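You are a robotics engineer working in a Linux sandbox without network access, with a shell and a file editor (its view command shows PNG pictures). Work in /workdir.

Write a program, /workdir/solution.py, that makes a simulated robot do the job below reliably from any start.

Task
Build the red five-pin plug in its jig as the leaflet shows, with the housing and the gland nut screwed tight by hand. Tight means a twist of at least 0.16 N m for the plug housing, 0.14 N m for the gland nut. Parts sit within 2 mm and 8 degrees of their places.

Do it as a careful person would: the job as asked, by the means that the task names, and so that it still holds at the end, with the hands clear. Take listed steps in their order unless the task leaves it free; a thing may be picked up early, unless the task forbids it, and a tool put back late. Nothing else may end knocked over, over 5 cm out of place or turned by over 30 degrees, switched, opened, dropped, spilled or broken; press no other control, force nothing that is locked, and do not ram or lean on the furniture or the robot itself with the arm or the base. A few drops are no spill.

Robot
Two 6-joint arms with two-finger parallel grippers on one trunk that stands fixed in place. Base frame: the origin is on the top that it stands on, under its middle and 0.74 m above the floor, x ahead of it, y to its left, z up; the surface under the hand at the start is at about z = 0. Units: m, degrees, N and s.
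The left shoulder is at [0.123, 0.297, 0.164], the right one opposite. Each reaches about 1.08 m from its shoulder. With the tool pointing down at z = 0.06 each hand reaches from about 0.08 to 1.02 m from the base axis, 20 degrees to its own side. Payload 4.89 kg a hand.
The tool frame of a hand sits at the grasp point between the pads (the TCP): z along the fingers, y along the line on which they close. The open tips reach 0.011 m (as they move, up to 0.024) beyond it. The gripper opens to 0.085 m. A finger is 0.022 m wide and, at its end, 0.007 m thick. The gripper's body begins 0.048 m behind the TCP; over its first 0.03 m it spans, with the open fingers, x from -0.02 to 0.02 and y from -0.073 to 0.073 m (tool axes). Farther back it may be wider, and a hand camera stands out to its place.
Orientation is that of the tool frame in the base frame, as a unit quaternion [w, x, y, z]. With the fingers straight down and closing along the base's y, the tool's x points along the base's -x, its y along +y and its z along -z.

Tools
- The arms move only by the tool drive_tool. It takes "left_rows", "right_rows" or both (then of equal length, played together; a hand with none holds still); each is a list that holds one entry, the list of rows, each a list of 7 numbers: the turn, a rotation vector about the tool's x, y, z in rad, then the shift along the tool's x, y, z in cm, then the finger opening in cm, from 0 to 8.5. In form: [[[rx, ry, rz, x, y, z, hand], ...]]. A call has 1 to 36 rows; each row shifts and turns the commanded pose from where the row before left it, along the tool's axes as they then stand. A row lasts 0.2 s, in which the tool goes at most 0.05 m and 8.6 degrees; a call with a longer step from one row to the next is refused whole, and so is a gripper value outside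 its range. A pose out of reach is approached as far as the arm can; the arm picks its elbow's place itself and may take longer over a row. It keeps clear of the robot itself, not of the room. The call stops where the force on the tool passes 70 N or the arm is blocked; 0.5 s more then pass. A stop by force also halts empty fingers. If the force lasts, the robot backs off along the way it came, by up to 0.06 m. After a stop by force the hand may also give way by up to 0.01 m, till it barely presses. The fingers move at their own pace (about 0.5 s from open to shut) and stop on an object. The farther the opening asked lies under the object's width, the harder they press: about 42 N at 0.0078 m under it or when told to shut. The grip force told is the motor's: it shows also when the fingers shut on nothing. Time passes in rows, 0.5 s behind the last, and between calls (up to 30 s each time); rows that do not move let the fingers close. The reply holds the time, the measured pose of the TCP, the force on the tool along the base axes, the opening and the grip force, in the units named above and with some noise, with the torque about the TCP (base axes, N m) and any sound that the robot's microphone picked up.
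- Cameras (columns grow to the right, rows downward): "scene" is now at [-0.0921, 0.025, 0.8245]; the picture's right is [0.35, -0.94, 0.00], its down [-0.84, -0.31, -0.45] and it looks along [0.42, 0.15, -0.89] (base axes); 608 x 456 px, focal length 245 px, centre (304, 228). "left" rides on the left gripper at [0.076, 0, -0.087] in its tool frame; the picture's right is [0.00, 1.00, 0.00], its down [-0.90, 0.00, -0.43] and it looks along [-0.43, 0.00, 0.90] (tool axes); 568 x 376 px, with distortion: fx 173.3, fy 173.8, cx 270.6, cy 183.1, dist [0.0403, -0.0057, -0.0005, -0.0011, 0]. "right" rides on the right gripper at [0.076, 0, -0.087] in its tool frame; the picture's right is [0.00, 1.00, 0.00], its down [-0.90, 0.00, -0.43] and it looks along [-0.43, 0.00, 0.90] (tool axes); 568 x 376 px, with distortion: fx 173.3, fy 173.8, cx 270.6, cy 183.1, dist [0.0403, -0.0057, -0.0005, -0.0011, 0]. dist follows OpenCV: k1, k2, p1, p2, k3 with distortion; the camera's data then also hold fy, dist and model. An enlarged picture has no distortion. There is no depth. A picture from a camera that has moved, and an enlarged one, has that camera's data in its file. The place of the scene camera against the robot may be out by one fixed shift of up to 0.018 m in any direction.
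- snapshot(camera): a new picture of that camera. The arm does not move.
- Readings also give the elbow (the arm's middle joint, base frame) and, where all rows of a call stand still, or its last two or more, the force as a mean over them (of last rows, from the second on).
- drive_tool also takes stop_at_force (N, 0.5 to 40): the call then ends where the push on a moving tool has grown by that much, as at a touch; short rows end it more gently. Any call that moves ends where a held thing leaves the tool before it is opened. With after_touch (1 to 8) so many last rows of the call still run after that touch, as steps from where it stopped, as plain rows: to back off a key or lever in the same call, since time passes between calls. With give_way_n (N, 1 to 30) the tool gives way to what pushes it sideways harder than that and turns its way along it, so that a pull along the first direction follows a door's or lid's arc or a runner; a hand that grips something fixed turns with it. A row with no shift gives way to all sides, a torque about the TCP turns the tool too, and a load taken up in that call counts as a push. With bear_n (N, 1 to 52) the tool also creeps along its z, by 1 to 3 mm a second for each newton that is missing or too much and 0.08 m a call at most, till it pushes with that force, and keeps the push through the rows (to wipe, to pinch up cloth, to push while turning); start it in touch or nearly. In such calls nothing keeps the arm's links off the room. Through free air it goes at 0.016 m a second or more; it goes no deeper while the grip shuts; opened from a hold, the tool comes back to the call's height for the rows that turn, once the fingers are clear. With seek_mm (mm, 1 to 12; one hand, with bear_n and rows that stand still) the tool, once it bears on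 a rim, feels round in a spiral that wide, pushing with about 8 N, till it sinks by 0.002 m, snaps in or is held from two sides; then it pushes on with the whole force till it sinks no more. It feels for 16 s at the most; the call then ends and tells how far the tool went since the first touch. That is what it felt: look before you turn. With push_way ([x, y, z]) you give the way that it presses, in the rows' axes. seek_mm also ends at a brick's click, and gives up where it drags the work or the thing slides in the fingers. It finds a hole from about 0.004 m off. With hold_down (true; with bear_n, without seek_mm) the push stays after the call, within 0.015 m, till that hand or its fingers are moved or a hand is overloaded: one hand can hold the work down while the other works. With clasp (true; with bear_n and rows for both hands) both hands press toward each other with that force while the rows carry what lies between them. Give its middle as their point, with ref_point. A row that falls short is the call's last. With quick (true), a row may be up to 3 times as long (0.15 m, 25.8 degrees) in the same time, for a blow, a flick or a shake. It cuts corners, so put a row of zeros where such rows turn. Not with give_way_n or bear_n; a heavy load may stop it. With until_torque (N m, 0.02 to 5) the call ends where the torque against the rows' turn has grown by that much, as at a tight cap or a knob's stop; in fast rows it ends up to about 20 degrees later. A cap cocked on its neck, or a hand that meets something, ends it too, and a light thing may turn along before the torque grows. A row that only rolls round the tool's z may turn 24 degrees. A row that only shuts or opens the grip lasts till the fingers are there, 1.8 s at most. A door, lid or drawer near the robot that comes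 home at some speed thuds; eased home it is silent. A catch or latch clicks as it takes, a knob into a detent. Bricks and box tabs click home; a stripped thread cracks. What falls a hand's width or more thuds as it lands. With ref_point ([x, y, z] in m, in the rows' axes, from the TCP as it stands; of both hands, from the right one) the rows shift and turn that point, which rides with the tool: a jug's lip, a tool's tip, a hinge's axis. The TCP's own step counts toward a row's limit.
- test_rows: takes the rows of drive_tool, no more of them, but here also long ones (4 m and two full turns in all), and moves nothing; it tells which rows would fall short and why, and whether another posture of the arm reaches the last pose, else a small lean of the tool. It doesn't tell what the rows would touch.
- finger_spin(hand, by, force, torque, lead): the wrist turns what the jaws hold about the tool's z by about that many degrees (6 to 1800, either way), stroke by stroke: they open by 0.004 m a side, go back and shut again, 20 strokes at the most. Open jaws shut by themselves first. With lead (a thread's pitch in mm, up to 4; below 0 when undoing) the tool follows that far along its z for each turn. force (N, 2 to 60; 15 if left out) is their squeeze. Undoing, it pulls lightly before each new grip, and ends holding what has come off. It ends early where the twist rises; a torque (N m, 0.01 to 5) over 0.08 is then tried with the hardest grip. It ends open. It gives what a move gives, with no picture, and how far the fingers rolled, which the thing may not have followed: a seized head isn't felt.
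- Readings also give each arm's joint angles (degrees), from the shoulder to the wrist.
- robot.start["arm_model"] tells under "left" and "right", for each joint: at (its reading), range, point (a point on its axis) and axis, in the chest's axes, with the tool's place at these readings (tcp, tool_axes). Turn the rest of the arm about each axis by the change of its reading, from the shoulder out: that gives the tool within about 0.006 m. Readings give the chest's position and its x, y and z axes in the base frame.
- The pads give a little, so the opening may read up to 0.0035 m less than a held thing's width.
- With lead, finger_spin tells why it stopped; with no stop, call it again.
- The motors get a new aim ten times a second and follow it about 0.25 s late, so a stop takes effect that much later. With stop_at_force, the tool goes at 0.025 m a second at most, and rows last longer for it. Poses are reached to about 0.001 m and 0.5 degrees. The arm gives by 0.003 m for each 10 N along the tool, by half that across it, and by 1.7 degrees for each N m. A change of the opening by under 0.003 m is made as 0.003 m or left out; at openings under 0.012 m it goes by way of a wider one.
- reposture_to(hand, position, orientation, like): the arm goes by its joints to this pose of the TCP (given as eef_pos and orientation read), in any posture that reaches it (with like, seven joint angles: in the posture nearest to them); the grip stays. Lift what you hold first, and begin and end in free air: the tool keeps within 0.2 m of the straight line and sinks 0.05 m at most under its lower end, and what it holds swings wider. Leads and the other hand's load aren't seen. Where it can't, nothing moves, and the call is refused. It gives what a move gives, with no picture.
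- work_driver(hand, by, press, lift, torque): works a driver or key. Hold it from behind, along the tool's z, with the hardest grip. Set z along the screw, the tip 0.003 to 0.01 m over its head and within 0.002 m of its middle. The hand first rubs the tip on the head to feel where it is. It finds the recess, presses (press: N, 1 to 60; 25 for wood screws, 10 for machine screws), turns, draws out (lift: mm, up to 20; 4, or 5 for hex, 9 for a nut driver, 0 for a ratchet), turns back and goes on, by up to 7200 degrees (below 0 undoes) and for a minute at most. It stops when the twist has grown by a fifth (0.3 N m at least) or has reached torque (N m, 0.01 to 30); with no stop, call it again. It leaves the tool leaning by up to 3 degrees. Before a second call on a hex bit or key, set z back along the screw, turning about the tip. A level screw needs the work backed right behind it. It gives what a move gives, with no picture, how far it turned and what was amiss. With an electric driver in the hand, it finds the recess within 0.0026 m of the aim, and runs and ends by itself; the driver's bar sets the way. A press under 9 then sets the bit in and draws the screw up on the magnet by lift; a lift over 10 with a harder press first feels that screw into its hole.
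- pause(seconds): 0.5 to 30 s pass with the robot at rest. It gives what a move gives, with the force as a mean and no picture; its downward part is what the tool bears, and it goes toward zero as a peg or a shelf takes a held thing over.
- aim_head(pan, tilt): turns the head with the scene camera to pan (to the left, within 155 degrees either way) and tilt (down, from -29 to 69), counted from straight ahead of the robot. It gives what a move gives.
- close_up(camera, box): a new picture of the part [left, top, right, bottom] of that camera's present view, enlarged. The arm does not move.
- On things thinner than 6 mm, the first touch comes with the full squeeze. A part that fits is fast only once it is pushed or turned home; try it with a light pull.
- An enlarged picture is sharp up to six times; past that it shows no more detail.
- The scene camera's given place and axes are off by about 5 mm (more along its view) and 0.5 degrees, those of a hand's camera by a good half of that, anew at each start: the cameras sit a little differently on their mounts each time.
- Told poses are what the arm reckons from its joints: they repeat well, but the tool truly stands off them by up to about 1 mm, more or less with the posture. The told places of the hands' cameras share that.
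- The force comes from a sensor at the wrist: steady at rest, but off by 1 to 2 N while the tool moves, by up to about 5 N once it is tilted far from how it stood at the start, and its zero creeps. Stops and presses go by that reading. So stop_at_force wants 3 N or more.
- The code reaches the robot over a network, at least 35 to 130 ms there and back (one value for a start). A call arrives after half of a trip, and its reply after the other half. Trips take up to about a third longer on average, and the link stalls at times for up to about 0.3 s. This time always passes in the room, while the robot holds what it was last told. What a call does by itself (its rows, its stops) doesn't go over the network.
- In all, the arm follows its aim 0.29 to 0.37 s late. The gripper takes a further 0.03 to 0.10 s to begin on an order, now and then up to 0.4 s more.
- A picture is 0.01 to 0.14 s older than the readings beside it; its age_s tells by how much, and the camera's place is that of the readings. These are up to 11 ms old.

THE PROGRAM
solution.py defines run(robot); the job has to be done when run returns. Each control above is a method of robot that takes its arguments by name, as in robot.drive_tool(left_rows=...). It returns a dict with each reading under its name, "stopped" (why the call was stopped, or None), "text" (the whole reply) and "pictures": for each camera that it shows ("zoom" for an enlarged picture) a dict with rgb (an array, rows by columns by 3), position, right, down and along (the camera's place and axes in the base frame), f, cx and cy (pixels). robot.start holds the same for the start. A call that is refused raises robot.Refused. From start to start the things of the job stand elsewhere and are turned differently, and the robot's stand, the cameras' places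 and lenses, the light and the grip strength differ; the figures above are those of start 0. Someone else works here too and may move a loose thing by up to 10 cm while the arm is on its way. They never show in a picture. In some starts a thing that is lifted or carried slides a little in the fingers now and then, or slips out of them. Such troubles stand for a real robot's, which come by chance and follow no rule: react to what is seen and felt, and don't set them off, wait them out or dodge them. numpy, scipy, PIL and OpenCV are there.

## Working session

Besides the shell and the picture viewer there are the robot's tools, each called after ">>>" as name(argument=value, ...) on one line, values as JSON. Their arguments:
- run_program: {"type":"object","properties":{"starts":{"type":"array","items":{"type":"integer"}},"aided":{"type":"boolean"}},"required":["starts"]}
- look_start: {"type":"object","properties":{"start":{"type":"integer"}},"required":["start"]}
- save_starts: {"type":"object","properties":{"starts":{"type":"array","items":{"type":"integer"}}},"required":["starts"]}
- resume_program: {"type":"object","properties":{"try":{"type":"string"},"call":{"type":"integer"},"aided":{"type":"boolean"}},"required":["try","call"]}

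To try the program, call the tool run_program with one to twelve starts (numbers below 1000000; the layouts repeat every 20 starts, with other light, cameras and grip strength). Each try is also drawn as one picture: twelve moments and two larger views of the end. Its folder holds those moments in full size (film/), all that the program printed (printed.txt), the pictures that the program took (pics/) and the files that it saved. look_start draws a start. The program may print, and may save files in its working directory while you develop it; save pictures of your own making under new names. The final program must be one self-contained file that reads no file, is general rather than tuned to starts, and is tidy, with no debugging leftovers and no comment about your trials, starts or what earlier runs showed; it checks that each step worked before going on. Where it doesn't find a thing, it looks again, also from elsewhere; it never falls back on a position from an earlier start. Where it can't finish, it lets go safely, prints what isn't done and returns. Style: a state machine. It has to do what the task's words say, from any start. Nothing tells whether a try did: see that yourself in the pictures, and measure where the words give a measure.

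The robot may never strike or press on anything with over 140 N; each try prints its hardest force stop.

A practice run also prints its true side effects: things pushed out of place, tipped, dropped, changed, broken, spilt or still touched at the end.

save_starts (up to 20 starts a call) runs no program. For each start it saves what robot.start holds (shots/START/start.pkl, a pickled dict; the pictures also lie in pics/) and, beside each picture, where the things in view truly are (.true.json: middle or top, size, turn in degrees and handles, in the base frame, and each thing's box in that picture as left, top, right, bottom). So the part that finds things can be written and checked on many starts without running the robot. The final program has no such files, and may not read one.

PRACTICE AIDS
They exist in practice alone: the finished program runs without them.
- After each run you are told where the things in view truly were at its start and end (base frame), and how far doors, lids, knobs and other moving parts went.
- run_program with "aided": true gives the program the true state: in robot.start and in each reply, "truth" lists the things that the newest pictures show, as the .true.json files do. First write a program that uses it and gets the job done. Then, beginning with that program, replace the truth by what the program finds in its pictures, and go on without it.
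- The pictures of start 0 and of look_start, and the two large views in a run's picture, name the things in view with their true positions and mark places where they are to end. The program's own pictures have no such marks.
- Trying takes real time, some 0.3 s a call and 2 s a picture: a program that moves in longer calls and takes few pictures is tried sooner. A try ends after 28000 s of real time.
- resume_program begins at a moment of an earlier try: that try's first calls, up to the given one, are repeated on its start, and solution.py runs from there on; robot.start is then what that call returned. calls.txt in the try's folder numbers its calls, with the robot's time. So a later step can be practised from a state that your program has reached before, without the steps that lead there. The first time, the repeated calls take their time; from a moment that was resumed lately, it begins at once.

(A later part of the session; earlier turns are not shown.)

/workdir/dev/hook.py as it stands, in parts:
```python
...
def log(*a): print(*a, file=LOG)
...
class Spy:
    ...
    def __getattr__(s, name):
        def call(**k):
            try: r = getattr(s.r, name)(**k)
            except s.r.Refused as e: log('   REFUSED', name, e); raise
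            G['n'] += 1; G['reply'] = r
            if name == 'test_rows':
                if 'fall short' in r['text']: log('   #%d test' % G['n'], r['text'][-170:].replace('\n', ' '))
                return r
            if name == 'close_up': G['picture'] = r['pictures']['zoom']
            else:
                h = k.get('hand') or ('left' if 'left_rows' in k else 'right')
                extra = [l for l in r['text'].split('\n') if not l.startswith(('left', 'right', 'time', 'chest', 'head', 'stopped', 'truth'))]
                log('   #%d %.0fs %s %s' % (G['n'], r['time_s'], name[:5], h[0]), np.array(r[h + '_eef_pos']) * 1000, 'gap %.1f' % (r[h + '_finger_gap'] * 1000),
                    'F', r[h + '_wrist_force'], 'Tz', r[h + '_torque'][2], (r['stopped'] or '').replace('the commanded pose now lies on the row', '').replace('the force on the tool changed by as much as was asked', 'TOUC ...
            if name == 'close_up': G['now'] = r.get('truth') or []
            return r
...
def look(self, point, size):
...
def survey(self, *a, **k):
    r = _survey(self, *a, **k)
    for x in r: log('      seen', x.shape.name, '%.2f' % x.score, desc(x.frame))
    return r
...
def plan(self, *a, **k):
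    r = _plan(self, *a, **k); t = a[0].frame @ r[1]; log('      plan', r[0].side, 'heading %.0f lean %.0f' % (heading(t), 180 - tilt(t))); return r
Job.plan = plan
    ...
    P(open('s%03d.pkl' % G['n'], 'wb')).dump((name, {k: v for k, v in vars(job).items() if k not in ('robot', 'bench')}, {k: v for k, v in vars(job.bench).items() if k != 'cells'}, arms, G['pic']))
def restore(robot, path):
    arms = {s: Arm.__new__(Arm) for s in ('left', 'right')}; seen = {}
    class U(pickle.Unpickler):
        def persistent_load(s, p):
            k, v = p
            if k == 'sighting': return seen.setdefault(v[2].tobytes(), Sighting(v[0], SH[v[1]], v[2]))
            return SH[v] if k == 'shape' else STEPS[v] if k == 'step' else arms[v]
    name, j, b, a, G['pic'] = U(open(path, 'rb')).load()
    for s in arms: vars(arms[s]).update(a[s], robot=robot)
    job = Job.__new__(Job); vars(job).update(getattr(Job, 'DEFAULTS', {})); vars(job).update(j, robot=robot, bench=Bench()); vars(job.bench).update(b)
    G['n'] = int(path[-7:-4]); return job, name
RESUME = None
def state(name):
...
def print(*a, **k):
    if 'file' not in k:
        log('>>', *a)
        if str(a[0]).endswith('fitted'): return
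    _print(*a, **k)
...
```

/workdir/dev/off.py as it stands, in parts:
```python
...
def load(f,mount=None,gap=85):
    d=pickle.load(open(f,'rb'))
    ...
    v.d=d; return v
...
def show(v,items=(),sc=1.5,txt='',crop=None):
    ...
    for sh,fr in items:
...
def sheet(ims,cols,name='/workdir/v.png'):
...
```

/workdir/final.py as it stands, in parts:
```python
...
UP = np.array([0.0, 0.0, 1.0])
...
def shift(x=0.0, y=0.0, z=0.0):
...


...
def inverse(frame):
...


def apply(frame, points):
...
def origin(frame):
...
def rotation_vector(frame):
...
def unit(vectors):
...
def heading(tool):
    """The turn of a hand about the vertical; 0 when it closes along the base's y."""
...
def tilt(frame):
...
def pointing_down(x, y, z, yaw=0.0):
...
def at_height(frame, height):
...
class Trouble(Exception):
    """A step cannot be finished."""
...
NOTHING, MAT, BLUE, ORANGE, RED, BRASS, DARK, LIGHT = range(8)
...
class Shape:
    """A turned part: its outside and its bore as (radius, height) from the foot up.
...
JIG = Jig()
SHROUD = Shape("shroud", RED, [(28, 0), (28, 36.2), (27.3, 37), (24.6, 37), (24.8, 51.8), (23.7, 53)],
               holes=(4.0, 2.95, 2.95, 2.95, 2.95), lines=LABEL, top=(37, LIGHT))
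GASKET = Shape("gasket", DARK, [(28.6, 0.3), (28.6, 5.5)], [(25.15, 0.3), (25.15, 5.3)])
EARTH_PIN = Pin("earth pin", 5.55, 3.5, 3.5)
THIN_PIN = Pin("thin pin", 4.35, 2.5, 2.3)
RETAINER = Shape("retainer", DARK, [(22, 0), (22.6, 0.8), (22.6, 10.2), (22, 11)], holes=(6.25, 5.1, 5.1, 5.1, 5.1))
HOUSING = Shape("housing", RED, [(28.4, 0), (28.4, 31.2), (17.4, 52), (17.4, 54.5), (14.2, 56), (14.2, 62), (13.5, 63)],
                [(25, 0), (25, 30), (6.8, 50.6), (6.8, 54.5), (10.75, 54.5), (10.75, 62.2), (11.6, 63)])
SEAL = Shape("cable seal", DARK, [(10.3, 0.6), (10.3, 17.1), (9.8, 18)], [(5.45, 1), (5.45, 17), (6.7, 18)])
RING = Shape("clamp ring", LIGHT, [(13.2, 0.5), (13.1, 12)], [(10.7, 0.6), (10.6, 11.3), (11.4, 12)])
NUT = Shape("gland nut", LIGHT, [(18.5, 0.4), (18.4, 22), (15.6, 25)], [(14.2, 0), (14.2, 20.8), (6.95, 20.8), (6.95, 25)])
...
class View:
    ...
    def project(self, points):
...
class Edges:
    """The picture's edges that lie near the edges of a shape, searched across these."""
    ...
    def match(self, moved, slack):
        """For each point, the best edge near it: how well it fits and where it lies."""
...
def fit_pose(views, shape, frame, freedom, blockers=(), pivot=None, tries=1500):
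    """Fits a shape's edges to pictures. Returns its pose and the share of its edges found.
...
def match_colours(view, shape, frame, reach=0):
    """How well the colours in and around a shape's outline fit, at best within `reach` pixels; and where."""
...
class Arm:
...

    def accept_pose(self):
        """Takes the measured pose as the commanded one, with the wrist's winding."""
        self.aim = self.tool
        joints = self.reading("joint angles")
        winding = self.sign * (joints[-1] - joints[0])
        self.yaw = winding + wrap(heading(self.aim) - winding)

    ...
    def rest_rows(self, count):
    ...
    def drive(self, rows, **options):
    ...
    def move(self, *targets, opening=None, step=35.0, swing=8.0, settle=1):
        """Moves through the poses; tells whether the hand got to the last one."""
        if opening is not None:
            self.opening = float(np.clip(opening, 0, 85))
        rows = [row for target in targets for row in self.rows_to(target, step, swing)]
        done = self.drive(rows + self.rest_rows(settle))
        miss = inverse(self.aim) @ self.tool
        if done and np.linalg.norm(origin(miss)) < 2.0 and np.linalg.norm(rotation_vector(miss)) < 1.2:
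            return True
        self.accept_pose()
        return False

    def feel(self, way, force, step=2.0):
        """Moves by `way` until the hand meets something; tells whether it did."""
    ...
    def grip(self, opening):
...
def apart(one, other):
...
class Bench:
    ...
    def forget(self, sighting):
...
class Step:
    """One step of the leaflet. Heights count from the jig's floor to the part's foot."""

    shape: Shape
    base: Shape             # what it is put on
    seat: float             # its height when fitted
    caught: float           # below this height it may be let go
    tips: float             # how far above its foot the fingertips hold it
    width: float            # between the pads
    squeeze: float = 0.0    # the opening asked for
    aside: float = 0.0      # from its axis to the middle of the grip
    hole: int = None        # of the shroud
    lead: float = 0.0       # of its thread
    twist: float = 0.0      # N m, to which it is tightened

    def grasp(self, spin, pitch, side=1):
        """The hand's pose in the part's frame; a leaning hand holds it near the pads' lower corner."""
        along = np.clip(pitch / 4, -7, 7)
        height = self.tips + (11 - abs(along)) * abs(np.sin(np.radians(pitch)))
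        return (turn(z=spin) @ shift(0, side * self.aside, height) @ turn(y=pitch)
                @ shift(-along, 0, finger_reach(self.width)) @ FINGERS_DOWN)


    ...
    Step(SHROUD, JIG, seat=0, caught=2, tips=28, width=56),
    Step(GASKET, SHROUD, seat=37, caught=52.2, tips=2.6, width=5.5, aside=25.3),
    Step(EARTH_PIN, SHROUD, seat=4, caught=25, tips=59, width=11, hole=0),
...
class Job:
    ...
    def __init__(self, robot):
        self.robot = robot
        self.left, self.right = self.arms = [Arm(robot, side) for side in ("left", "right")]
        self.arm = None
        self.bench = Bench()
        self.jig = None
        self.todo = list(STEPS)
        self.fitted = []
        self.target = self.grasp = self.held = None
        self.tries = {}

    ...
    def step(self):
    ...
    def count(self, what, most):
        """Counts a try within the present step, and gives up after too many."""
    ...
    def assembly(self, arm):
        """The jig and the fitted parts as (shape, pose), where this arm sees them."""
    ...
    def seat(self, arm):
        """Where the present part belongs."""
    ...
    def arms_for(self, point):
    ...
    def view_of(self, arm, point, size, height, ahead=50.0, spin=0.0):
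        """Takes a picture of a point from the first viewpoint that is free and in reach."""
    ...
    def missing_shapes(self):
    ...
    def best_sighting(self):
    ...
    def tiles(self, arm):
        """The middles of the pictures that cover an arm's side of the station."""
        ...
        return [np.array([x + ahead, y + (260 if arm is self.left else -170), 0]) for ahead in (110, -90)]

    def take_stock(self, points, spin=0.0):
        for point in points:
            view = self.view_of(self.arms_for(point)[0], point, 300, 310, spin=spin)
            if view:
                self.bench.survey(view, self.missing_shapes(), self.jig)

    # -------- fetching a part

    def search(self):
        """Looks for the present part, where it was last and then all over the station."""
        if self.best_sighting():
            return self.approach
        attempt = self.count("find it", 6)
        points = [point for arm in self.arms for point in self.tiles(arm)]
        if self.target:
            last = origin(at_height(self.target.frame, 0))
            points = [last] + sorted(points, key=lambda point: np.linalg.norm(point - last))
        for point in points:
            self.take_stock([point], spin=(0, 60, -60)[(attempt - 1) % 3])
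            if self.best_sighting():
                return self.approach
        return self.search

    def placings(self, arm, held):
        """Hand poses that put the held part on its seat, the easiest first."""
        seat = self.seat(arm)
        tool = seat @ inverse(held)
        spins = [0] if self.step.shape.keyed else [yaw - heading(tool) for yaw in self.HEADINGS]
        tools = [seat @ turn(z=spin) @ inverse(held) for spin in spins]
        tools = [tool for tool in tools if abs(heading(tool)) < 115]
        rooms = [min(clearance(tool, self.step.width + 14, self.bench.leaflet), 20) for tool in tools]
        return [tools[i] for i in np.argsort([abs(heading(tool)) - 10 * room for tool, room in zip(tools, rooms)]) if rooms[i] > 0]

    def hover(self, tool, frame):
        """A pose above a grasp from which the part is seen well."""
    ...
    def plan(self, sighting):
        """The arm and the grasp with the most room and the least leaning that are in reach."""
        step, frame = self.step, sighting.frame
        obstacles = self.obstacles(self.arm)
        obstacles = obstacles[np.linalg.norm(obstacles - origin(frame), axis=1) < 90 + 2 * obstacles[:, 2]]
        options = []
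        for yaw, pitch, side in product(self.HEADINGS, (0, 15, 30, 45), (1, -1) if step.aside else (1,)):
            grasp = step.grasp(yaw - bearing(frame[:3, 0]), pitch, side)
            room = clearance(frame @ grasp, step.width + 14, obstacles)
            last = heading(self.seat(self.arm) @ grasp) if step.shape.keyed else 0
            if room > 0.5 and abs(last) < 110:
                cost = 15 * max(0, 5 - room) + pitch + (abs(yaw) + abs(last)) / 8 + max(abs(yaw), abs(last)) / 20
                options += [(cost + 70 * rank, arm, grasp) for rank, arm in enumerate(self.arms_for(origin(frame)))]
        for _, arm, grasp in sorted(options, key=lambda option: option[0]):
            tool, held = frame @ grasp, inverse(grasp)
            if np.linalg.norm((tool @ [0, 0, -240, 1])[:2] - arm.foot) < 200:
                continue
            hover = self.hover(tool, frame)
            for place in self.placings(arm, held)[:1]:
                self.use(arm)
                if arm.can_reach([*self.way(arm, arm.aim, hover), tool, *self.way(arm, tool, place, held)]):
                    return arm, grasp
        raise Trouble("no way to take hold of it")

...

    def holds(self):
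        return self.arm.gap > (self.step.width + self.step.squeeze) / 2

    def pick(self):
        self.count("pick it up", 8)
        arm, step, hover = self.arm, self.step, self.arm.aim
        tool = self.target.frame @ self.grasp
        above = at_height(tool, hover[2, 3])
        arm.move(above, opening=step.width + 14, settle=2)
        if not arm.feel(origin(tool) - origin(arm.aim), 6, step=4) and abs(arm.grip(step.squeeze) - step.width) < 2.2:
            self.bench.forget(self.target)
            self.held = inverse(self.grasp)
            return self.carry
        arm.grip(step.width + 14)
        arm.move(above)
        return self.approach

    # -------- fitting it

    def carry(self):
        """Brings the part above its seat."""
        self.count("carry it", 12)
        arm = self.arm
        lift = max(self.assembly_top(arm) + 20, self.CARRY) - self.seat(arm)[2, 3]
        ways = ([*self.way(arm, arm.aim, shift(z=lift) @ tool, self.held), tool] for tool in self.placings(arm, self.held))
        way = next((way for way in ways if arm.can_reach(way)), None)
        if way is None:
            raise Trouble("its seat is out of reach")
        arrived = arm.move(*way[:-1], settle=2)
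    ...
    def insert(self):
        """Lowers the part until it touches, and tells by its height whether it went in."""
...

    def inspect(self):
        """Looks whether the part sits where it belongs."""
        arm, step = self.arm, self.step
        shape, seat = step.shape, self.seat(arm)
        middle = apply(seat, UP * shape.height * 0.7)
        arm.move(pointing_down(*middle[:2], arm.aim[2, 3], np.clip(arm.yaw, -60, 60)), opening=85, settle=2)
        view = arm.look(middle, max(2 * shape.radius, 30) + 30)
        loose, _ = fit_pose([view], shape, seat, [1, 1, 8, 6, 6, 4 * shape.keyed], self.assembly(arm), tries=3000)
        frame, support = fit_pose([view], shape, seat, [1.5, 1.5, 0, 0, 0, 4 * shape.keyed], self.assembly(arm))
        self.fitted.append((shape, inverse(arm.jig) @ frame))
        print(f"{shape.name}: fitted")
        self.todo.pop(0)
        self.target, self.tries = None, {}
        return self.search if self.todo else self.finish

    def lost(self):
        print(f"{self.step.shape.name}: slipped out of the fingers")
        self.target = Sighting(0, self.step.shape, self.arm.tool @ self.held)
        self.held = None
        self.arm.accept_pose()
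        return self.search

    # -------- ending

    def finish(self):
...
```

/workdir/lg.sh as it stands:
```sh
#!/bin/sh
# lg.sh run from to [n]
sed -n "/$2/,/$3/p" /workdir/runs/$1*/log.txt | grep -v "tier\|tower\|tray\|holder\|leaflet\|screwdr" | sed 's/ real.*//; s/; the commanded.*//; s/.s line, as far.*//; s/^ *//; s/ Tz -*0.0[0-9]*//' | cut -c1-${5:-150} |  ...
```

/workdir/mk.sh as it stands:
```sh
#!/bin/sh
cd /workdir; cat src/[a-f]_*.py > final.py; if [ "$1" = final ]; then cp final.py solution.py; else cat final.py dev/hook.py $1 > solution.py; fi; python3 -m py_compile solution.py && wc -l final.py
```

```bash
cd /workdir && cat > dev/t11.py <<'EOF'
exec(open('/workdir/dev/off.py').read())
items=[]
for run,ids in (('021_start0',(23,25,27,29,31)),('021_start2',(19,21,23,25,27,33,35,37)),('021_start15',(19,21,23,25,27,33,35,37,39,41))):
    for i in ids:
        v=load(f'/workdir/runs/{run}/p{i:03d}.pkl'); t=[t for t in v.d['truth'] if t['name']=='gasket'][0]
        c=np.array(t['centre'])*1000; fr=shift(*(c-3*UP)); items.append((v,fr,run,i))
for v,fr,run,i in items:
    a,s=fit_pose([v],GASKET,fr,[2,2,0,0,0,0]); b,s2=fit_pose([v],GASKET,fr,[2,2,2,0,0,0]); c,s3=fit_pose([v],GASKET,fr,[2,2,2,5,5,0],tries=4000)
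    print(run[4:],i,'lean %.0f'%(180-tilt(v.tool)),origin(a)-origin(fr),'%.2f'%s,origin(b)-origin(fr),'%.2f'%s2,origin(c)-origin(fr),'%.1f %.2f'%(tilt(c),s3))
ims=[]
for k in (0,3,5,10):
    v,fr,run,i=items[k]; a,s=fit_pose([v],GASKET,fr,[2,2,0,0,0,0]); ims.append(show(v,[(GASKET,a)],1.15,str(i)))
sheet(ims,2)
EOF
python3 dev/t11.py
```

```text
start0 23 lean 30 [ 0.11 -0.08  0.  ] 0.67 [ 0.02 -0.27 -0.62] 0.69 [-0.07 -0.36 -1.33] 3.4 0.78
start0 25 lean 30 [0.71 0.21 0.  ] 0.67 [ 0.59 -0.1  -1.01] 0.73 [ 0.53 -0.19 -1.63] 2.6 0.79
start0 27 lean 30 [0.63 0.18 0.  ] 0.67 [ 0.55 -0.01 -0.8 ] 0.72 [ 0.47 -0.1  -1.44] 2.7 0.78
start0 29 lean 45 [ 0.3  -0.31  0.  ] 0.52 [ 0.04 -0.61 -0.84] 0.59 [ 0.05 -0.58 -1.24] 3.5 0.66
start0 31 lean 45 [ 0.44 -0.1   0.  ] 0.60 [ 0.3  -0.24 -0.44] 0.62 [ 0.31 -0.25 -0.76] 3.1 0.67
start2 19 lean 0 [ 1.03 -0.3   0.  ] 0.50 [ 1.03 -0.3   0.01] 0.50 [ 1.16 -0.44 -0.6 ] 2.1 0.56
start2 21 lean 0 [0.35 0.23 0.  ] 0.49 [ 0.66 -0.01 -0.72] 0.55 [ 0.66 -0.03 -0.87] 0.9 0.56
start2 23 lean 0 [ 0.72 -0.76  0.  ] 0.52 [ 0.77 -0.8  -0.12] 0.52 [ 0.85 -0.9  -0.63] 1.7 0.56
start2 25 lean 0 [ 0.71 -0.64  0.  ] 0.50 [ 0.89 -0.78 -0.52] 0.53 [ 0.95 -0.85 -0.87] 1.4 0.56
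start2 27 lean 0 [ 0.8  -0.31  0.  ] 0.49 [ 1.19 -0.63 -0.78] 0.54 [ 1.16 -0.67 -1.01] 0.9 0.55
start2 33 lean 30 [0.79 0.01 0.  ] 0.75 [ 0.74 -0.11 -0.53] 0.76 [ 0.66 -0.21 -1.29] 2.9 0.84
start2 35 lean 30 [0.86 0.15 0.  ] 0.70 [ 0.75 -0.09 -1.02] 0.74 [ 0.67 -0.2  -1.76] 2.9 0.82
start2 37 lean 30 [ 0.49 -0.59  0.  ] 0.74 [ 0.44 -0.7  -0.47] 0.75 [ 0.35 -0.81 -1.24] 3.2 0.83
start15 19 lean 0 [-0.27  0.22  0.  ] 0.53 [-0.09  0.04 -0.53] 0.55 [ 0.03 -0.01 -0.76] 1.7 0.60
start15 21 lean 0 [-0.17 -0.05  0.  ] 0.52 [ 0.13 -0.3  -0.83] 0.55 [ 0.2  -0.36 -1.11] 1.3 0.58
start15 23 lean 0 [ 0.09 -0.05  0.  ] 0.54 [ 0.29 -0.21 -0.62] 0.56 [ 0.33 -0.27 -0.83] 0.9 0.58
start15 25 lean 0 [-0.17  0.57  0.  ] 0.54 [ 0.05  0.37 -0.63] 0.57 [ 0.13  0.33 -0.8 ] 0.9 0.59
start15 27 lean 0 [-0.01  0.39  0.  ] 0.55 [ 0.17  0.24 -0.54] 0.57 [ 0.27  0.17 -0.78] 1.0 0.60
start15 33 lean 30 [-0.49  0.03  0.  ] 0.63 [-0.65 -0.14 -1.27] 0.74 [-0.65  0.55  0.27] 4.4 0.71
start15 35 lean 30 [-0.71  0.26  0.  ] 0.74 [-0.77  0.16 -0.44] 0.75 [-0.81  0.14 -0.9 ] 2.6 0.78
start15 37 lean 30 [-0.61  0.15  0.  ] 0.67 [-0.72 -0.05 -0.82] 0.75 [-0.71  0.67  0.82] 4.1 0.70
start15 39 lean 45 [-0.09  0.49  0.  ] 0.57 [-0.31  0.27 -0.66] 0.59 [ 0.24  0.72 -0.09] 5.7 0.70
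start15 41 lean 45 [-0.19  0.76  0.  ] 0.60 [-0.38  0.59 -0.55] 0.65 [0.12 1.09 0.08] 5.1 0.72
```

View /workdir/v.png

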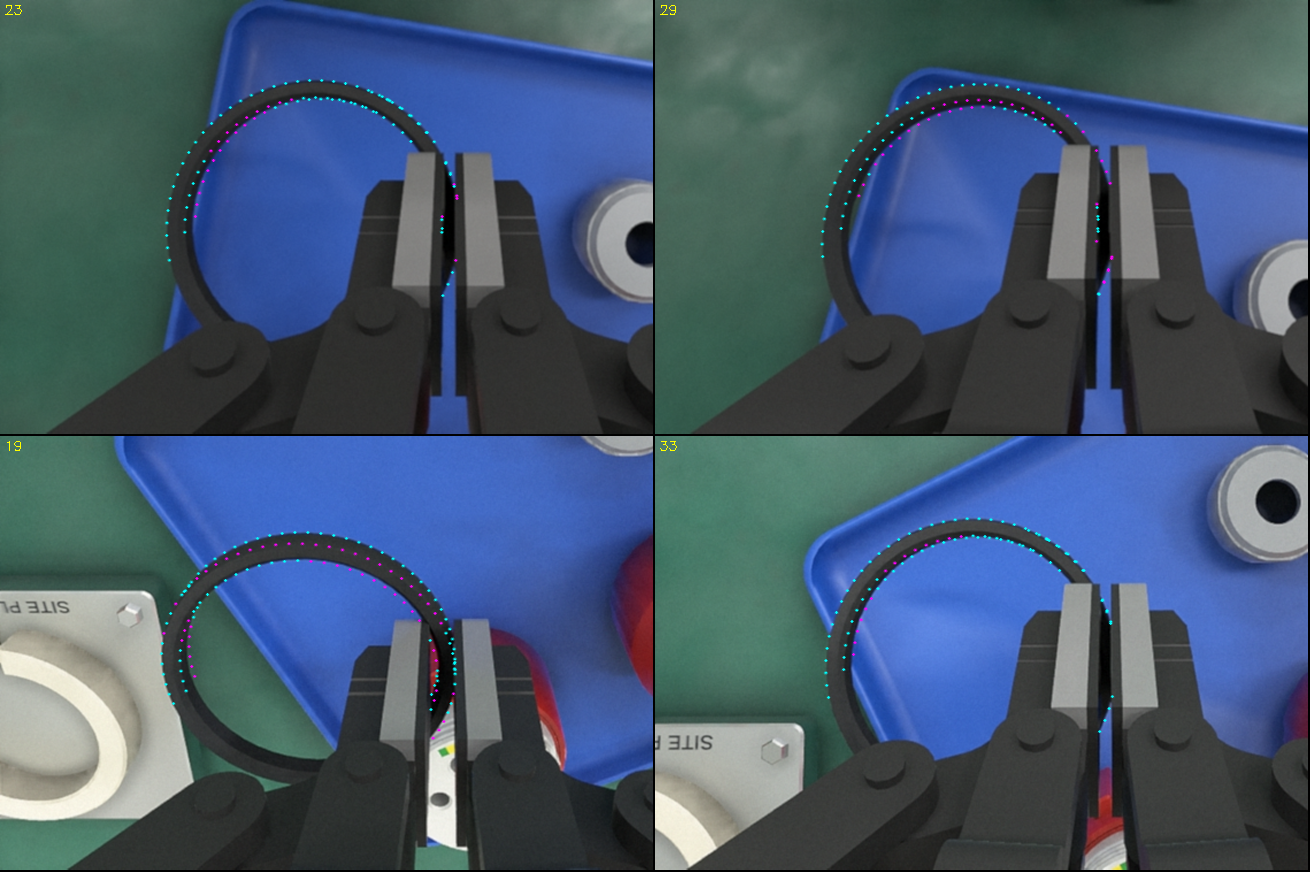

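```bash
cd /workdir && cat > dev/t12.py <<'EOF'
exec(open('/workdir/dev/off.py').read())
items=[]
for run,ids in (('021_start0',(23,25,29,31,22,28)),('021_start2',(21,25,33,37,18,20,32)),('021_start15',(19,23,35,39,18,32,38))):
    for i in ids:
        v=load(f'/workdir/runs/{run}/p{i:03d}.pkl'); t=[t for t in v.d['truth'] if t['name']=='gasket'][0]
        c=np.array(t['centre'])*1000; fr=shift(*(c-3*UP)); items.append([v,fit_pose([v],GASKET,fr,[2,2,0,0,0,0])[0],fr])
def mk(p): return Shape('gasket',DARK,[(p[0],p[1]),(p[0],p[2])],[(p[3],p[4]),(p[3],p[5])])
p=np.array([28.6,.3,5.5,25.15,.3,5.3])
for it in range(4):
    sh=mk(p); E=[]
    for v,fr,_ in items:
        e=Edges(v,sh,fr,.8); w,o=e.match(np.zeros(len(e.points)),.35); r=np.hypot(*e.points[:,:2].T)
        outer=r>27; top=e.points[:,2]>3; E.append((e,w,o,outer,top))
    def res(x):
        out=[]
        for k,((e,w,o,outer,top),(v,fr,_)) in enumerate(zip(E,items)):
            P=e.points.copy(); P[:,:2]+=unit(P[:,:2])*np.where(outer,x[0],x[3])[:,None]; P[:,2]+=np.where(outer,np.where(top,x[2],x[1]),np.where(top,x[5],x[4]))
            m=((v.project(apply(fr,P)+x[6+3*k:9+3*k])-e.pixels)*e.across).sum(1)
            out.append(((m-o)/e.scale)[w>.5]); out.append([(x[8+3*k]+fr[2,3]-_[2,3])*1.0])
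        return np.concatenate(out)
    x=least_squares(res,np.zeros(6+3*len(items)),loss='soft_l1',f_scale=.1).x; p=p+x[:6]
    for k in range(len(items)): items[k][1]=shift(*x[6+3*k:9+3*k])@items[k][1]
    print(p,np.median(abs(res(x))))
sh=mk(p)
for v,fr,t in items:
    c,s3=fit_pose([v],sh,t,[2,2,2,5,5,0],tries=4000); print('lean %.0f'%(180-tilt(v.tool)),origin(c)-origin(t),'%.1f %.2f'%(tilt(c),s3))
EOF
python3 dev/t12.py
```

```text
[28.45  1.86  5.79 24.93  1.91  5.72] 0.12388170770805854
[28.49  1.83  5.55 24.93  1.81  5.53] 0.0538543985790081
[28.5   1.82  5.5  24.94  1.77  5.5 ] 0.04322839688342663
[28.5   1.84  5.51 24.94  1.78  5.51] 0.04340463117638678
lean 30 [-0.1  -0.24 -0.69] 1.6 0.80
lean 30 [ 0.49 -0.01 -0.82] 0.8 0.81
lean 45 [ 0.28 -0.48 -0.07] 1.2 0.75
lean 45 [ 0.45 -0.14  0.14] 0.7 0.73
lean 30 [ 0.3  -0.55  0.2 ] 0.3 0.81
lean 45 [0.19 0.26 0.21] 0.8 0.84
lean 0 [-0.09  0.26 -0.28] 1.0 0.68
lean 0 [ 0.19 -0.56 -0.25] 1.3 0.70
lean 30 [ 0.63 -0.05 -0.41] 0.9 0.86
lean 30 [ 0.32 -0.65 -0.37] 1.1 0.84
lean 0 [-0.64  0.19 -0.  ] 0.2 0.80
lean 0 [-0.26 -0.03  0.11] 0.2 0.81
lean 30 [0.2  0.09 0.04] 0.2 0.88
lean 0 [-0.63  0.23 -0.26] 1.7 0.72
lean 0 [-0.34 -0.03 -0.37] 0.9 0.72
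lean 30 [-0.85  0.26 -0.13] 0.5 0.86
lean 45 [-0.07  0.36 -0.05] 0.9 0.76
lean 0 [-0.76 -0.12 -0.65] 0.3 0.80
lean 30 [-0.45 -0.26  0.09] 0.1 0.88
lean 45 [-0.77 -0.18 -0.09] 0.3 0.90
```

```bash
cd /workdir && python3 - <<'EOF'
from dev.sub import *
sub('b_','[(28.6, 0.3), (28.6, 5.5)], [(25.15, 0.3), (25.15, 5.3)])','[(28.5, 1.8), (28.5, 5.5)], [(24.95, 1.8), (24.95, 5.5)])')
EOF
for r in 019_start3 019_start13; do awk '/^INSPECT/{p=1;printf "%s ",$2;next} /^[A-Z]/{p=0} p&&/fit /&&/, 8, 6/{sub(/.*moved/,"");sub(/->.*tilt/,"tilt");print}' runs/$r/log.txt; done; echo; for r in 019_start3 019_start13; do awk '/^LINE_UP/{p=1;printf "%s ",$2;next} /^[A-Z]/{if(p)print "";p=0} p&&/fit /{sub(/.*moved/,"");sub(/->.*tilt/,"tilt");sub(/support/,"s");printf "%s |",$0}' runs/$r/log.txt; done;  ./lg.sh 019_start3 '^SEARCH .earth' '^PICK' 40 130 | grep -v "test \|TRUE"
```

```text
[shroud]  [ 0.1 -0.   0.1] tilt 0.3 support 0.67
[gasket]  [ 0.5 -0.4 -0.2] tilt 0.5 support 0.63
[earth  [-0.2 -0.5  0.8] tilt 0.1 support 0.86
[thin  [-0.3  0.2  1. ] tilt 0.1 support 0.89
[thin  [-0.3 -0.   0.9] tilt 0.3 support 0.88
[thin  [-0.4  0.3  1. ] tilt 0.1 support 0.89
[thin  [-0.5 -0.1  0.8] tilt 0.3 support 0.91
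[retainer]  [-0.2 -0.5  0.6] tilt 0.4 support 0.68
[housing]  [-0.3  0.   0.8] tilt 0.2 support 0.66
[cable  [ 0.5 -0.1  0.2] tilt 0.1 support 0.62
[clamp  [0.1 1.1 0.9] tilt 0.3 support 0.69
[gland  [-0.   0.3  0. ] tilt 0.4 support 0.75
[shroud]  [-0.6  0.1  0.5] tilt 0.5 support 0.65
[gasket]  [-0.2  0.5 -0.3] tilt 0.7 support 0.61
[earth  [-0.1  0.4  1. ] tilt 0.5 support 0.85
[thin  [-1.  -0.1  0.7] tilt 0.4 support 0.87
[thin  [-0.8 -0.1  1. ] tilt 0.3 support 0.89
[thin  [-0.6 -0.1  1.3] tilt 0.5 support 0.89
[thin  [-1.  -0.2  0.8] tilt 0.5 support 0.87
[retainer]  [1.  0.3 1.1] tilt 0.7 support 0.67
[housing]  [-0.6 -0.3  1.2] tilt 0.2 support 0.65
[cable  [-0.5  0.2  0.4] tilt 1.1 support 0.66
[clamp  [-0.3 -0.5  1.5] tilt 0.3 support 0.74
[gland  [0.2 0.2 0.3] tilt 0.6 support 0.72

[shroud]  [ 0.1  0.2 -0.5] tilt 0.2 s 0.70 | [ 0.1  0.2 -0.5] tilt 0.2 s 0.70 |
[gasket]  [1.  0.7 0.5] tilt 0.6 s 0.58 | [1.  0.8 0.5] tilt 0.5 s 0.58 |
[earth  [-1.4 -0.1  0.8] tilt 0.3 s 0.78 | [-1.5 -0.1  1. ] tilt 0.2 s 0.78 |
[thin  [-1.   0.8  0.1] tilt 0.7 s 0.73 | [-1.   0.8  0.3] tilt 0.7 s 0.72 |
[thin  [-0.7 -0.4  0.6] tilt 0.3 s 0.72 | [-0.8 -0.4  1. ] tilt 0.3 s 0.72 |
[thin  [-0.3 -0.6  0.9] tilt 0.3 s 0.72 | [-0.4 -0.6  1.1] tilt 0.3 s 0.73 |
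[thin  [-0.3 -0.8  0.5] tilt 0.6 s 0.73 | [-0.4 -0.8  0.5] tilt 0.6 s 0.73 |
[retainer]  [ 0.2  0.  -0.6] tilt 0.3 s 0.73 | [ 0.2  0.  -0.6] tilt 0.3 s 0.73 |
[housing]  [ 0.4 -0.  -1.4] tilt 0.1 s 0.59 | [ 0.4 -0.  -1.4] tilt 0.2 s 0.59 |
[cable  [ 1.5 -0.1  0.4] tilt 0.2 s 0.66 | [ 1.6 -0.1  0.3] tilt 0.2 s 0.66 |
[clamp  [ 0.8  0.  -0.5] tilt 0.6 s 0.67 | [ 0.8  0.  -0.5] tilt 0.6 s 0.68 |
[gland  [-0.1  0.1  0.2] tilt 0.4 s 0.73 | [-0.1  0.1  0.2] tilt 0.4 s 0.73 |
[shroud]  [-0.3  0.2  0. ] tilt 0.3 s 0.70 | [-0.3  0.2  0. ] tilt 0.3 s 0.70 |
[gasket]  [ 0.6 -0.4  0.4] tilt 1.1 s 0.53 | [ 0.7 -0.5  0.3] tilt 2.1 s 0.54 |
[earth  [-0.8 -0.9  0. ] tilt 0.9 s 0.79 | [-0.8 -0.9  0.1] tilt 0.9 s 0.79 |
[thin  [-0.7 -1.   0.3] tilt 1.1 s 0.76 | [-0.7 -1.   0.5] tilt 1.1 s 0.76 |
[thin  [-1.5 -0.3 -0.6] tilt 0.7 s 0.78 | [-1.6 -0.3 -0.4] tilt 0.7 s 0.78 |
[thin  [-1.2 -0.3 -0. ] tilt 0.6 s 0.77 | [-1.3 -0.3  0.2] tilt 0.6 s 0.77 |
[thin  [-0.8 -0.4 -0.3] tilt 0.5 s 0.77 | [-0.8 -0.4 -0.2] tilt 0.5 s 0.77 |
[retainer]  [ 0.2  0.1 -0.4] tilt 0.6 s 0.73 | [ 0.2  0.1 -0.4] tilt 0.6 s 0.73 |
[housing]  [-0.5  0.1 -0.4] tilt 0.2 s 0.63 | [-0.5  0.1 -0.4] tilt 0.2 s 0.63 |
[cable  [ 0.8  0.1 -1.6] tilt 0.0 s 0.65 | [ 0.9  0.1 -1.7] tilt 0.1 s 0.65 |
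[clamp  [ 0.7  0.1 -1. ] tilt 0.3 s 0.68 | [ 0.7  0.1 -1.1] tilt 0.4 s 0.68 |
[gland  [0.2 0.1 0.5] tilt 0.5 s 0.70 | [0.2 0.1 0.5] tilt 0.5 s 0.70 |
SEARCH [earth pin] #158
#160 236s drive l [360.1 359.3 310.1] gap 85.2 F [0.5, -0.1, 0.8]  ['stops so far: 1, the hardest at 70 N']
picture p029 at [310.1 360.3   0. ]
seen housing 2.43 [294.5 377.4   4. ] yaw 0.0 tilt 0.0
#168 242s drive l [238.  359.7 287. ] gap 85.2 F [0.0, 0.1, 0.6]  ['stops so far: 1, the hardest at 70 N']
picture p030 at [110.1 360.3   0. ]
seen gland nut 2.78 [214.3 361.7   4. ] yaw 0.0 tilt 0.0
#170 250s drive l [339.8 479.6 331.2] gap 85.2 F [0.5, -0.8, 0.9]  ['stops so far: 1, the hardest at 70 N']
#172 253s drive r [359.9 -69.9 309.7] gap 85.2 F [1.0, -0.5, 0.5]  ['stops so far: 1, the hardest at 70 N']
picture p031 at [310.1 -69.7   0. ]
seen clamp ring 2.43 [ 320.4 -161.8    4. ] yaw 0.0 tilt 0.0
seen retainer 1.74 [315.4 -44.9   4. ] yaw -177.5 tilt 0.0
seen cable seal 1.84 [ 318.2 -109.9    4. ] yaw 0.0 tilt 0.0
#175 261s drive r [160.  -70.5 309. ] gap 85.2 F [1.1, 0.4, 0.2]  ['stops so far: 1, the hardest at 70 N']
picture p032 at [110.1 -69.7   0. ]
seen thin pin 2.06 [122.5 -92.4   4. ] yaw 0.0 tilt 0.0
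seen thin pin 1.79 [ 132.4 -120.7    4. ] yaw 0.0 tilt 0.0
seen thin pin 1.78 [108.8 -64.9   4. ] yaw 0.0 tilt 0.0
seen thin pin 1.78 [ 143.9 -148.3    4. ] yaw 0.0 tilt 0.0
seen thin pin 1.76 [ 97.9 -38.3   4. ] yaw 0.0 tilt 0.0
SEARCH [earth pin] #176
#177 268s drive r [ 339.2 -280.   329.8] gap 85.2 F [0.3, 0.2, 0.2]  ['stops so far: 1, the hardest at 70 N']
#179 271s drive l [335.1 402.7 310.6] gap 85.2 F [0.6, -0.6, 0.3]  ['stops so far: 1, the hardest at 70 N']
picture p033 at [310.1 360.3   0. ]
seen housing 2.45 [294.8 376.9   4. ] yaw 0.0 tilt 0.0
seen gland nut 2.61 [214.1 360.5   4. ] yaw 0.0 tilt 0.0
#186 278s drive l [174.  470.9 287.5] gap 85.2 F [-0.2, -0.8, 0.5]  ['stops so far: 1, the hardest at 70 N']
picture p034 at [110.1 360.3   0. ]
#188 289s drive l [339.6 479.3 330.9] gap 85.2 F [0.2, -0.1, 1.1]  ['stops so far: 1, the hardest at 70 N']
#190 292s drive r [335.  -26.5 309.8] gap 85.2 F [1.0, 0.2, 0.7]  ['stops so far: 1, the hardest at 70 N']
picture p035 at [310.1 -69.7   0. ]
```

```bash
cd /workdir && cat > dev/st.py <<'EOF'
exec(open('/workdir/dev/off.py').read())
import re
os.makedirs('/tmp/x',exist_ok=True); os.chdir('/tmp/x')
SH = {v.name: v for v in (JIG, SHROUD, GASKET, EARTH_PIN, THIN_PIN, RETAINER, HOUSING, SEAL, RING, NUT)}
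_h=open('/workdir/dev/hook.py').read(); G={}
exec(_h[_h.index('def restore'):_h.index('RESUME = None')])
def states(run,name):
    run=glob.glob('/workdir/runs/'+run)[0]; L=open(run+'/log.txt').read().split('\n')
    for i,l in enumerate(L):
        if l.startswith(name+' '):
            n=int(re.search(r'#(\d+)',l).group(1)); pics=[]
            for m in L[i+1:]:
                if re.match('[A-Z]',m): break
                if 'picture p' in m: pics.append(run+'/'+m.split()[1]+'.pkl')
            yield restore(None,run+'/s%03d.pkl'%n)[0],pics
EOF
cat > dev/t13.py <<'EOF'
exec(open('/workdir/dev/st.py').read())
def chk(job,v):
    arm=job.arm; shape,seat=job.step.shape,job.seat(arm)
    f,s=fit_pose([v],shape,seat,[1.5,1.5,8,6,6,4*shape.keyed],job.assembly(arm),tries=3000)
    pts=apply(f,shape.shell); 
    e=Edges(v,shape,f,.5,job.assembly(arm))
    return '%-9s sup %.2f dz %4.1f dxy %.1f tilt %.1f col %.2f'%(shape.name[:9],s,f[2,3]-seat[2,3],apart(f,seat),tilt(f),match_colours(v,shape.end if isinstance(shape,Pin) else shape,f)[0]),f
for run in ('019_start3','019_start13'):
  for job,pics in states(run,'INSPECT'):
    v=load(pics[0]); a,f=chk(job,v); job.fitted.append((job.step.shape,inverse(job.arm.jig)@job.seat(job.arm))); job.todo.pop(0)
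    print(a,'| absent:',chk(job,v)[0] if job.todo else '')
EOF
python3 dev/t13.py
```

```text
shroud    sup 0.67 dz  0.1 dxy 0.1 tilt 0.3 col -0.00 | absent: gasket    sup 0.39 dz  5.6 dxy 1.4 tilt 6.8 col -0.00
gasket    sup 0.70 dz  0.2 dxy 0.5 tilt 0.4 col 0.49 | absent: earth pin sup 0.23 dz  4.3 dxy 3.9 tilt 7.8 col 0.16
earth pin sup 0.86 dz  0.8 dxy 0.6 tilt 0.1 col -0.34 | absent: thin pin  sup 0.32 dz  1.0 dxy 0.5 tilt 1.0 col 0.35
thin pin  sup 0.89 dz  1.1 dxy 0.4 tilt 0.1 col 0.22 | absent: thin pin  sup 0.16 dz -3.9 dxy 0.4 tilt 1.0 col 0.27
thin pin  sup 0.88 dz  1.0 dxy 0.3 tilt 0.3 col 0.21 | absent: thin pin  sup 0.21 dz  0.8 dxy 3.5 tilt 5.5 col 0.02
thin pin  sup 0.90 dz  1.2 dxy 0.6 tilt 0.1 col -0.21 | absent: thin pin  sup 0.20 dz  5.0 dxy 1.3 tilt 3.0 col 0.17
thin pin  sup 0.90 dz  1.0 dxy 0.6 tilt 0.3 col -0.21 | absent: retainer  sup 0.42 dz -0.7 dxy 5.5 tilt 2.6 col -0.33
retainer  sup 0.69 dz  0.6 dxy 0.6 tilt 0.4 col 0.58 | absent: housing   sup 0.23 dz -4.7 dxy 0.5 tilt 1.4 col -0.04
housing   sup 0.66 dz  0.8 dxy 0.3 tilt 0.2 col 0.23 | absent: cable sea sup 0.42 dz -4.8 dxy 0.4 tilt 7.4 col 0.03
cable sea sup 0.62 dz  0.1 dxy 0.6 tilt 0.1 col 0.87 | absent: clamp rin sup 0.43 dz -6.4 dxy 1.6 tilt 4.1 col 0.00
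clamp rin sup 0.70 dz  0.9 dxy 1.1 tilt 0.3 col 0.77 | absent: gland nut sup 0.29 dz -11.2 dxy 1.1 tilt 0.8 col 0.20
gland nut sup 0.75 dz  0.1 dxy 0.3 tilt 0.4 col 0.93 | absent: 
shroud    sup 0.65 dz  0.5 dxy 0.6 tilt 0.5 col 0.08 | absent: gasket    sup 0.33 dz  1.0 dxy 1.8 tilt 10.6 col -0.01
gasket    sup 0.64 dz -0.1 dxy 1.0 tilt 0.9 col 0.48 | absent: earth pin sup 0.15 dz -0.2 dxy 3.9 tilt 7.0 col 0.17
earth pin sup 0.85 dz  0.9 dxy 0.4 tilt 0.5 col -0.34 | absent: thin pin  sup 0.34 dz  0.9 dxy 1.2 tilt 2.1 col 0.26
thin pin  sup 0.89 dz  1.1 dxy 1.2 tilt 0.4 col 0.15 | absent: thin pin  sup 0.21 dz -2.2 dxy 1.2 tilt 2.4 col 0.27
thin pin  sup 0.90 dz  1.4 dxy 0.9 tilt 0.3 col 0.16 | absent: thin pin  sup 0.25 dz  4.8 dxy 3.2 tilt 4.8 col 0.01
thin pin  sup 0.89 dz  1.5 dxy 0.7 tilt 0.5 col -0.22 | absent: thin pin  sup 0.25 dz  7.8 dxy 1.4 tilt 2.7 col 0.18
thin pin  sup 0.89 dz  1.2 dxy 1.3 tilt 0.5 col -0.21 | absent: retainer  sup 0.43 dz -3.7 dxy 3.1 tilt 1.4 col -0.22
retainer  sup 0.67 dz  1.1 dxy 1.0 tilt 0.7 col 0.65 | absent: housing   sup 0.19 dz -6.7 dxy 0.7 tilt 3.8 col -0.16
housing   sup 0.65 dz  1.2 dxy 0.6 tilt 0.2 col 0.72 | absent: cable sea sup 0.44 dz -4.0 dxy 2.0 tilt 0.9 col 0.10
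cable sea sup 0.66 dz  0.6 dxy 0.8 tilt 1.5 col 0.83 | absent: clamp rin sup 0.54 dz -6.8 dxy 1.4 tilt 6.0 col 0.00
clamp rin sup 0.74 dz  1.5 dxy 0.6 tilt 1.1 col 0.77 | absent: gland nut sup 0.30 dz -10.0 dxy 0.7 tilt 2.4 col 0.32
gland nut sup 0.72 dz  0.3 dxy 0.3 tilt 0.6 col 0.92 | absent: 
```

```bash
cd /workdir && python3 - <<'EOF'
from dev.sub import *
sub('f_','''    hole: int = None        # of the shroud
''','''    leans: tuple = (0, 15, 30, 45)
    hole: int = None        # of the shroud
''')
sub('f_','caught=52.2, tips=2.6, width=5.5, aside=25.3)','caught=54.5, tips=1, width=4.2, aside=26, leans=(0, 30, 45))')
sub('f_','product(self.HEADINGS, (0, 15, 30, 45), (1, -1)','product(self.HEADINGS, step.leans, (1, -1)')
sub('f_','''                options += [(cost + 70 * rank, arm, grasp) for rank, arm in enumerate(self.arms_for(origin(frame)))]
        for _, arm, grasp in sorted(options, key=lambda option: option[0]):
''','''                for rank, arm in enumerate(self.arms_for(origin(frame))):
                    choice = (arm.side, yaw, pitch, side)
                    options.append((cost + 70 * rank + 12 * self.tries.get(choice, 0), choice, arm, grasp))
        for _, self.choice, arm, grasp in sorted(options, key=lambda option: option[0]):
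''')
sub('f_','''            hover = self.hover(tool, frame)
            for place''','''            hover = self.hover(tool, frame)
            spare = shift(*(8 * unit(arm.foot - origin(tool)[:2])), -3) @ tool
            for place''')
sub('f_','hover), tool, *self.way','hover), spare, *self.way')
sub('f_','self.target = self.grasp = self.held = None','self.target = self.choice = self.grasp = self.held = None')
cut('f_','    def holds(self):','    # -------- fitting it','''    def holds(self):
        return self.arm.gap > self.step.squeeze + 1.5

    def lower_onto(self, tool):
        """Brings the open fingers round the part; beside a flat one they feel for the floor."""
        arm, tips = self.arm, self.step.tips
        if tips > 2:
            return not arm.feel(origin(tool) - origin(arm.aim), 6, step=4) and arm.miss(tool) < 2
        if arm.feel(origin(tool) + 6 * UP - origin(arm.aim), 6, step=4) or not arm.feel(-13 * UP, 3, step=1.2):
            return False
        return arm.tool[2, 3] < tool[2, 3] + 1.5 and arm.move(shift(z=tips) @ arm.aim)

    def pick(self):
        self.count("pick it up", 8)
        self.count(self.choice, 8)
        arm, step = self.arm, self.step
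        tool = self.target.frame @ self.grasp
        above = at_height(tool, arm.aim[2, 3])
        arm.move(above, opening=step.width + 14, settle=2)
        if self.lower_onto(tool) and abs(arm.grip(step.squeeze) - step.width) < 2.2:
            self.bench.forget(self.target)
            self.held = inverse(self.grasp)
            return self.carry
        arm.grip(step.width + 14)
        arm.move(above)
        return self.approach

''')
sub('d_','''    def accept_pose(self):''','''    def miss(self, target):
        """How far the hand stands off a pose, counting a degree as 1.6 mm."""
        error = inverse(target) @ self.tool
        return max(np.linalg.norm(origin(error)), 1.6 * np.linalg.norm(rotation_vector(error)))

    def accept_pose(self):''')
sub('d_','''        done = self.drive(rows + self.rest_rows(settle))
        miss = inverse(self.aim) @ self.tool
        if done and np.linalg.norm(origin(miss)) < 2.0 and np.linalg.norm(rotation_vector(miss)) < 1.2:
''','''        if self.drive(rows + self.rest_rows(settle)) and self.miss(self.aim) < 2.0:
''')
cut('f_','    def search(self):','    def placings','''    def search(self):
        """Looks for the present part: where it was last, among the parts like it, and all over the station."""
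        if self.best_sighting():
            return self.approach
        attempt = self.count("find it", 6)
        spin = (0, 60, -60)[(attempt - 1) % 3]
        views = [(point, 300) for arm in self.arms for point in self.tiles(arm)]
        alike = [origin(frame) for _, shape, frame in self.bench.loose if shape.colour == self.step.shape.colour == BRASS]
        if alike:
            views.insert(0, (np.median(alike, axis=0) + 50 * UP, 130))
        if self.target:
            last = origin(at_height(self.target.frame, 0))
            views = [(last, 300)] + sorted(views, key=lambda view: np.linalg.norm(view[0] - last))
        for point, size in views:
            self.take_stock([point], size, spin)
            if self.best_sighting():
                return self.approach
        return self.search

''')
cut('f_','    def take_stock','    # -------- fetching','''    def take_stock(self, points, size=300, spin=0.0):
        for point in points:
            view = self.view_of(self.arms_for(point)[0], point, size, size + 10, spin=spin)
            if view:
                self.bench.survey(view, self.missing_shapes(), self.jig)

''')
cut('f_','    def inspect(self):','    def lost(self):','''    def inspect(self):
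        """Looks whether the part sits where it belongs, from another side if in doubt."""
        attempt = self.count("see it seated", 8)
        arm, step = self.arm, self.step
        shape, seat = step.shape, self.seat(arm)
        middle = apply(seat, UP * shape.height * 0.7)
        yaw = np.clip(arm.yaw, -60, 60)
        for yaw in (yaw, yaw - np.copysign(60, yaw)):
            arm.move(pointing_down(*middle[:2], arm.aim[2, 3], yaw), opening=85, settle=2)
            view = arm.look(middle, max(2 * shape.radius, 30) + 30)
            found, support = fit_pose([view], shape, seat, [1.5, 1.5, 8, 6, 6, 4 * shape.keyed], self.assembly(arm), tries=3000)
            proud = found[2, 3] - seat[2, 3]
            if support > 0.48 and -2 < proud < 2.4 and tilt(found) < 4 and apart(found, seat) < 2.5:
                frame, _ = fit_pose([view], shape, seat, [1.5, 1.5, 0, 0, 0, 4 * shape.keyed], self.assembly(arm))
                return self.next_step(inverse(arm.jig) @ frame)
        raise Trouble("it does not sit where it belongs")

    def next_step(self, place):
        print(f"{self.step.shape.name}: fitted")
        self.fitted.append((self.todo.pop(0).shape, place))
        self.target, self.tries = None, {}
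        return self.search if self.todo else self.finish

''')
s=open('dev/hook.py').read()
s=s.replace("'chest', 'head', 'stopped', 'truth'))","'chest', 'head', 'stopped', 'truth', 'stops so far'))").replace("if 'fall short' in r['text']: log('   #%d test' % G['n'], r['text'][-170:].replace('\\n', ' '))","if 'fall short' in r['text']: G['short'] = G.get('short', 0) + 1")
s=s.replace("log('      plan', r[0].side, 'heading %.0f lean %.0f' % (heading(t), 180 - tilt(t)))","log('      plan', r[0].side, 'heading %.0f lean %.0f' % (heading(t), 180 - tilt(t)), 'shorts', G.pop('short', 0))")
open('dev/hook.py','w').write(s)
EOF
cat > dev/sum.py <<'EOF'
import sys,glob,re
for run in sorted(glob.glob('/workdir/runs/'+sys.argv[1]+'*'),key=lambda r:int(r.split('start')[1])):
    try: L=open(run+'/log.txt').read().split('\n')
    except FileNotFoundError: continue
    parts=[];cur=None;seq=''
    A=dict(SEARCH='s',APPROACH='a',PICK='p',CARRY='c',LINE_UP='l',INSERT='i',RELEASE='r',SCREW='w',INSPECT='v',LOST='X',PRESS='P',GIVE_UP='G',SET_DOWN='D',UNSCREW='U',FREE='F')
    for l in L:
        m=re.match(r'([A-Z_]+) \[(.*)\] #',l)
        if m and m.group(1) in A: seq+=A[m.group(1)]; cur=m.group(2)
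        if l.strip().startswith('plan') and 'lean 0' not in l: seq+='(%s)'%l.split('lean ')[1].split()[0]
        if 'felt' in l or 'seek' in l or 'spiral' in l or 'first touch' in l: seq+='~'
        if 'passed its limit' in l: seq+='!70!'
        if 'blocked' in l: seq+='!B!'
        if l.startswith('>>'):
            if l.endswith('fitted'):
                if seq not in ('sapclirv','sapclirwv'): parts.append(cur+':'+seq)
                seq=''
            elif 'slipped' not in l: parts.append((cur+':'+seq+' ' if seq else '')+l[3:90]); seq=''
        if 'Error' in l: parts.append(cur+':'+seq+' '+l)
    print(run.split('/')[-1],' | '.join(parts))
EOF
python3 dev/sum.py 019; ./mk.sh
```

```text
019_start0 gasket:sa(15)pa(15)a(15)pa(15)pa(15)pa(15)pa(15)a(15)pa(15)a(15)pa(15)pa(15)pG Stopped: too many tries to pick it up. Not done: gasket, earth pin, thin pin, thin pin,
019_start3 shroud:sapcli~rv | gasket:sapapapapc!70!Xsapclirv | earth pin:ssapclirv | thin pin:sapcli~rv | clamp ring:sapcli~rv | gland nut:sa(15)pclirwv | The plug is built.
019_start13 thin pin:sapcli~rv | retainer:sapcli~rv | housing:sa(15)pclirwv | gland nut:sa(15)a(15)pclirwv | The plug is built.
019_start15 gasket:sapapapapapapapapapG Stopped: too many tries to pick it up. Not done: gasket, earth pin, thin pin, thin pin,
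1215 final.py
```

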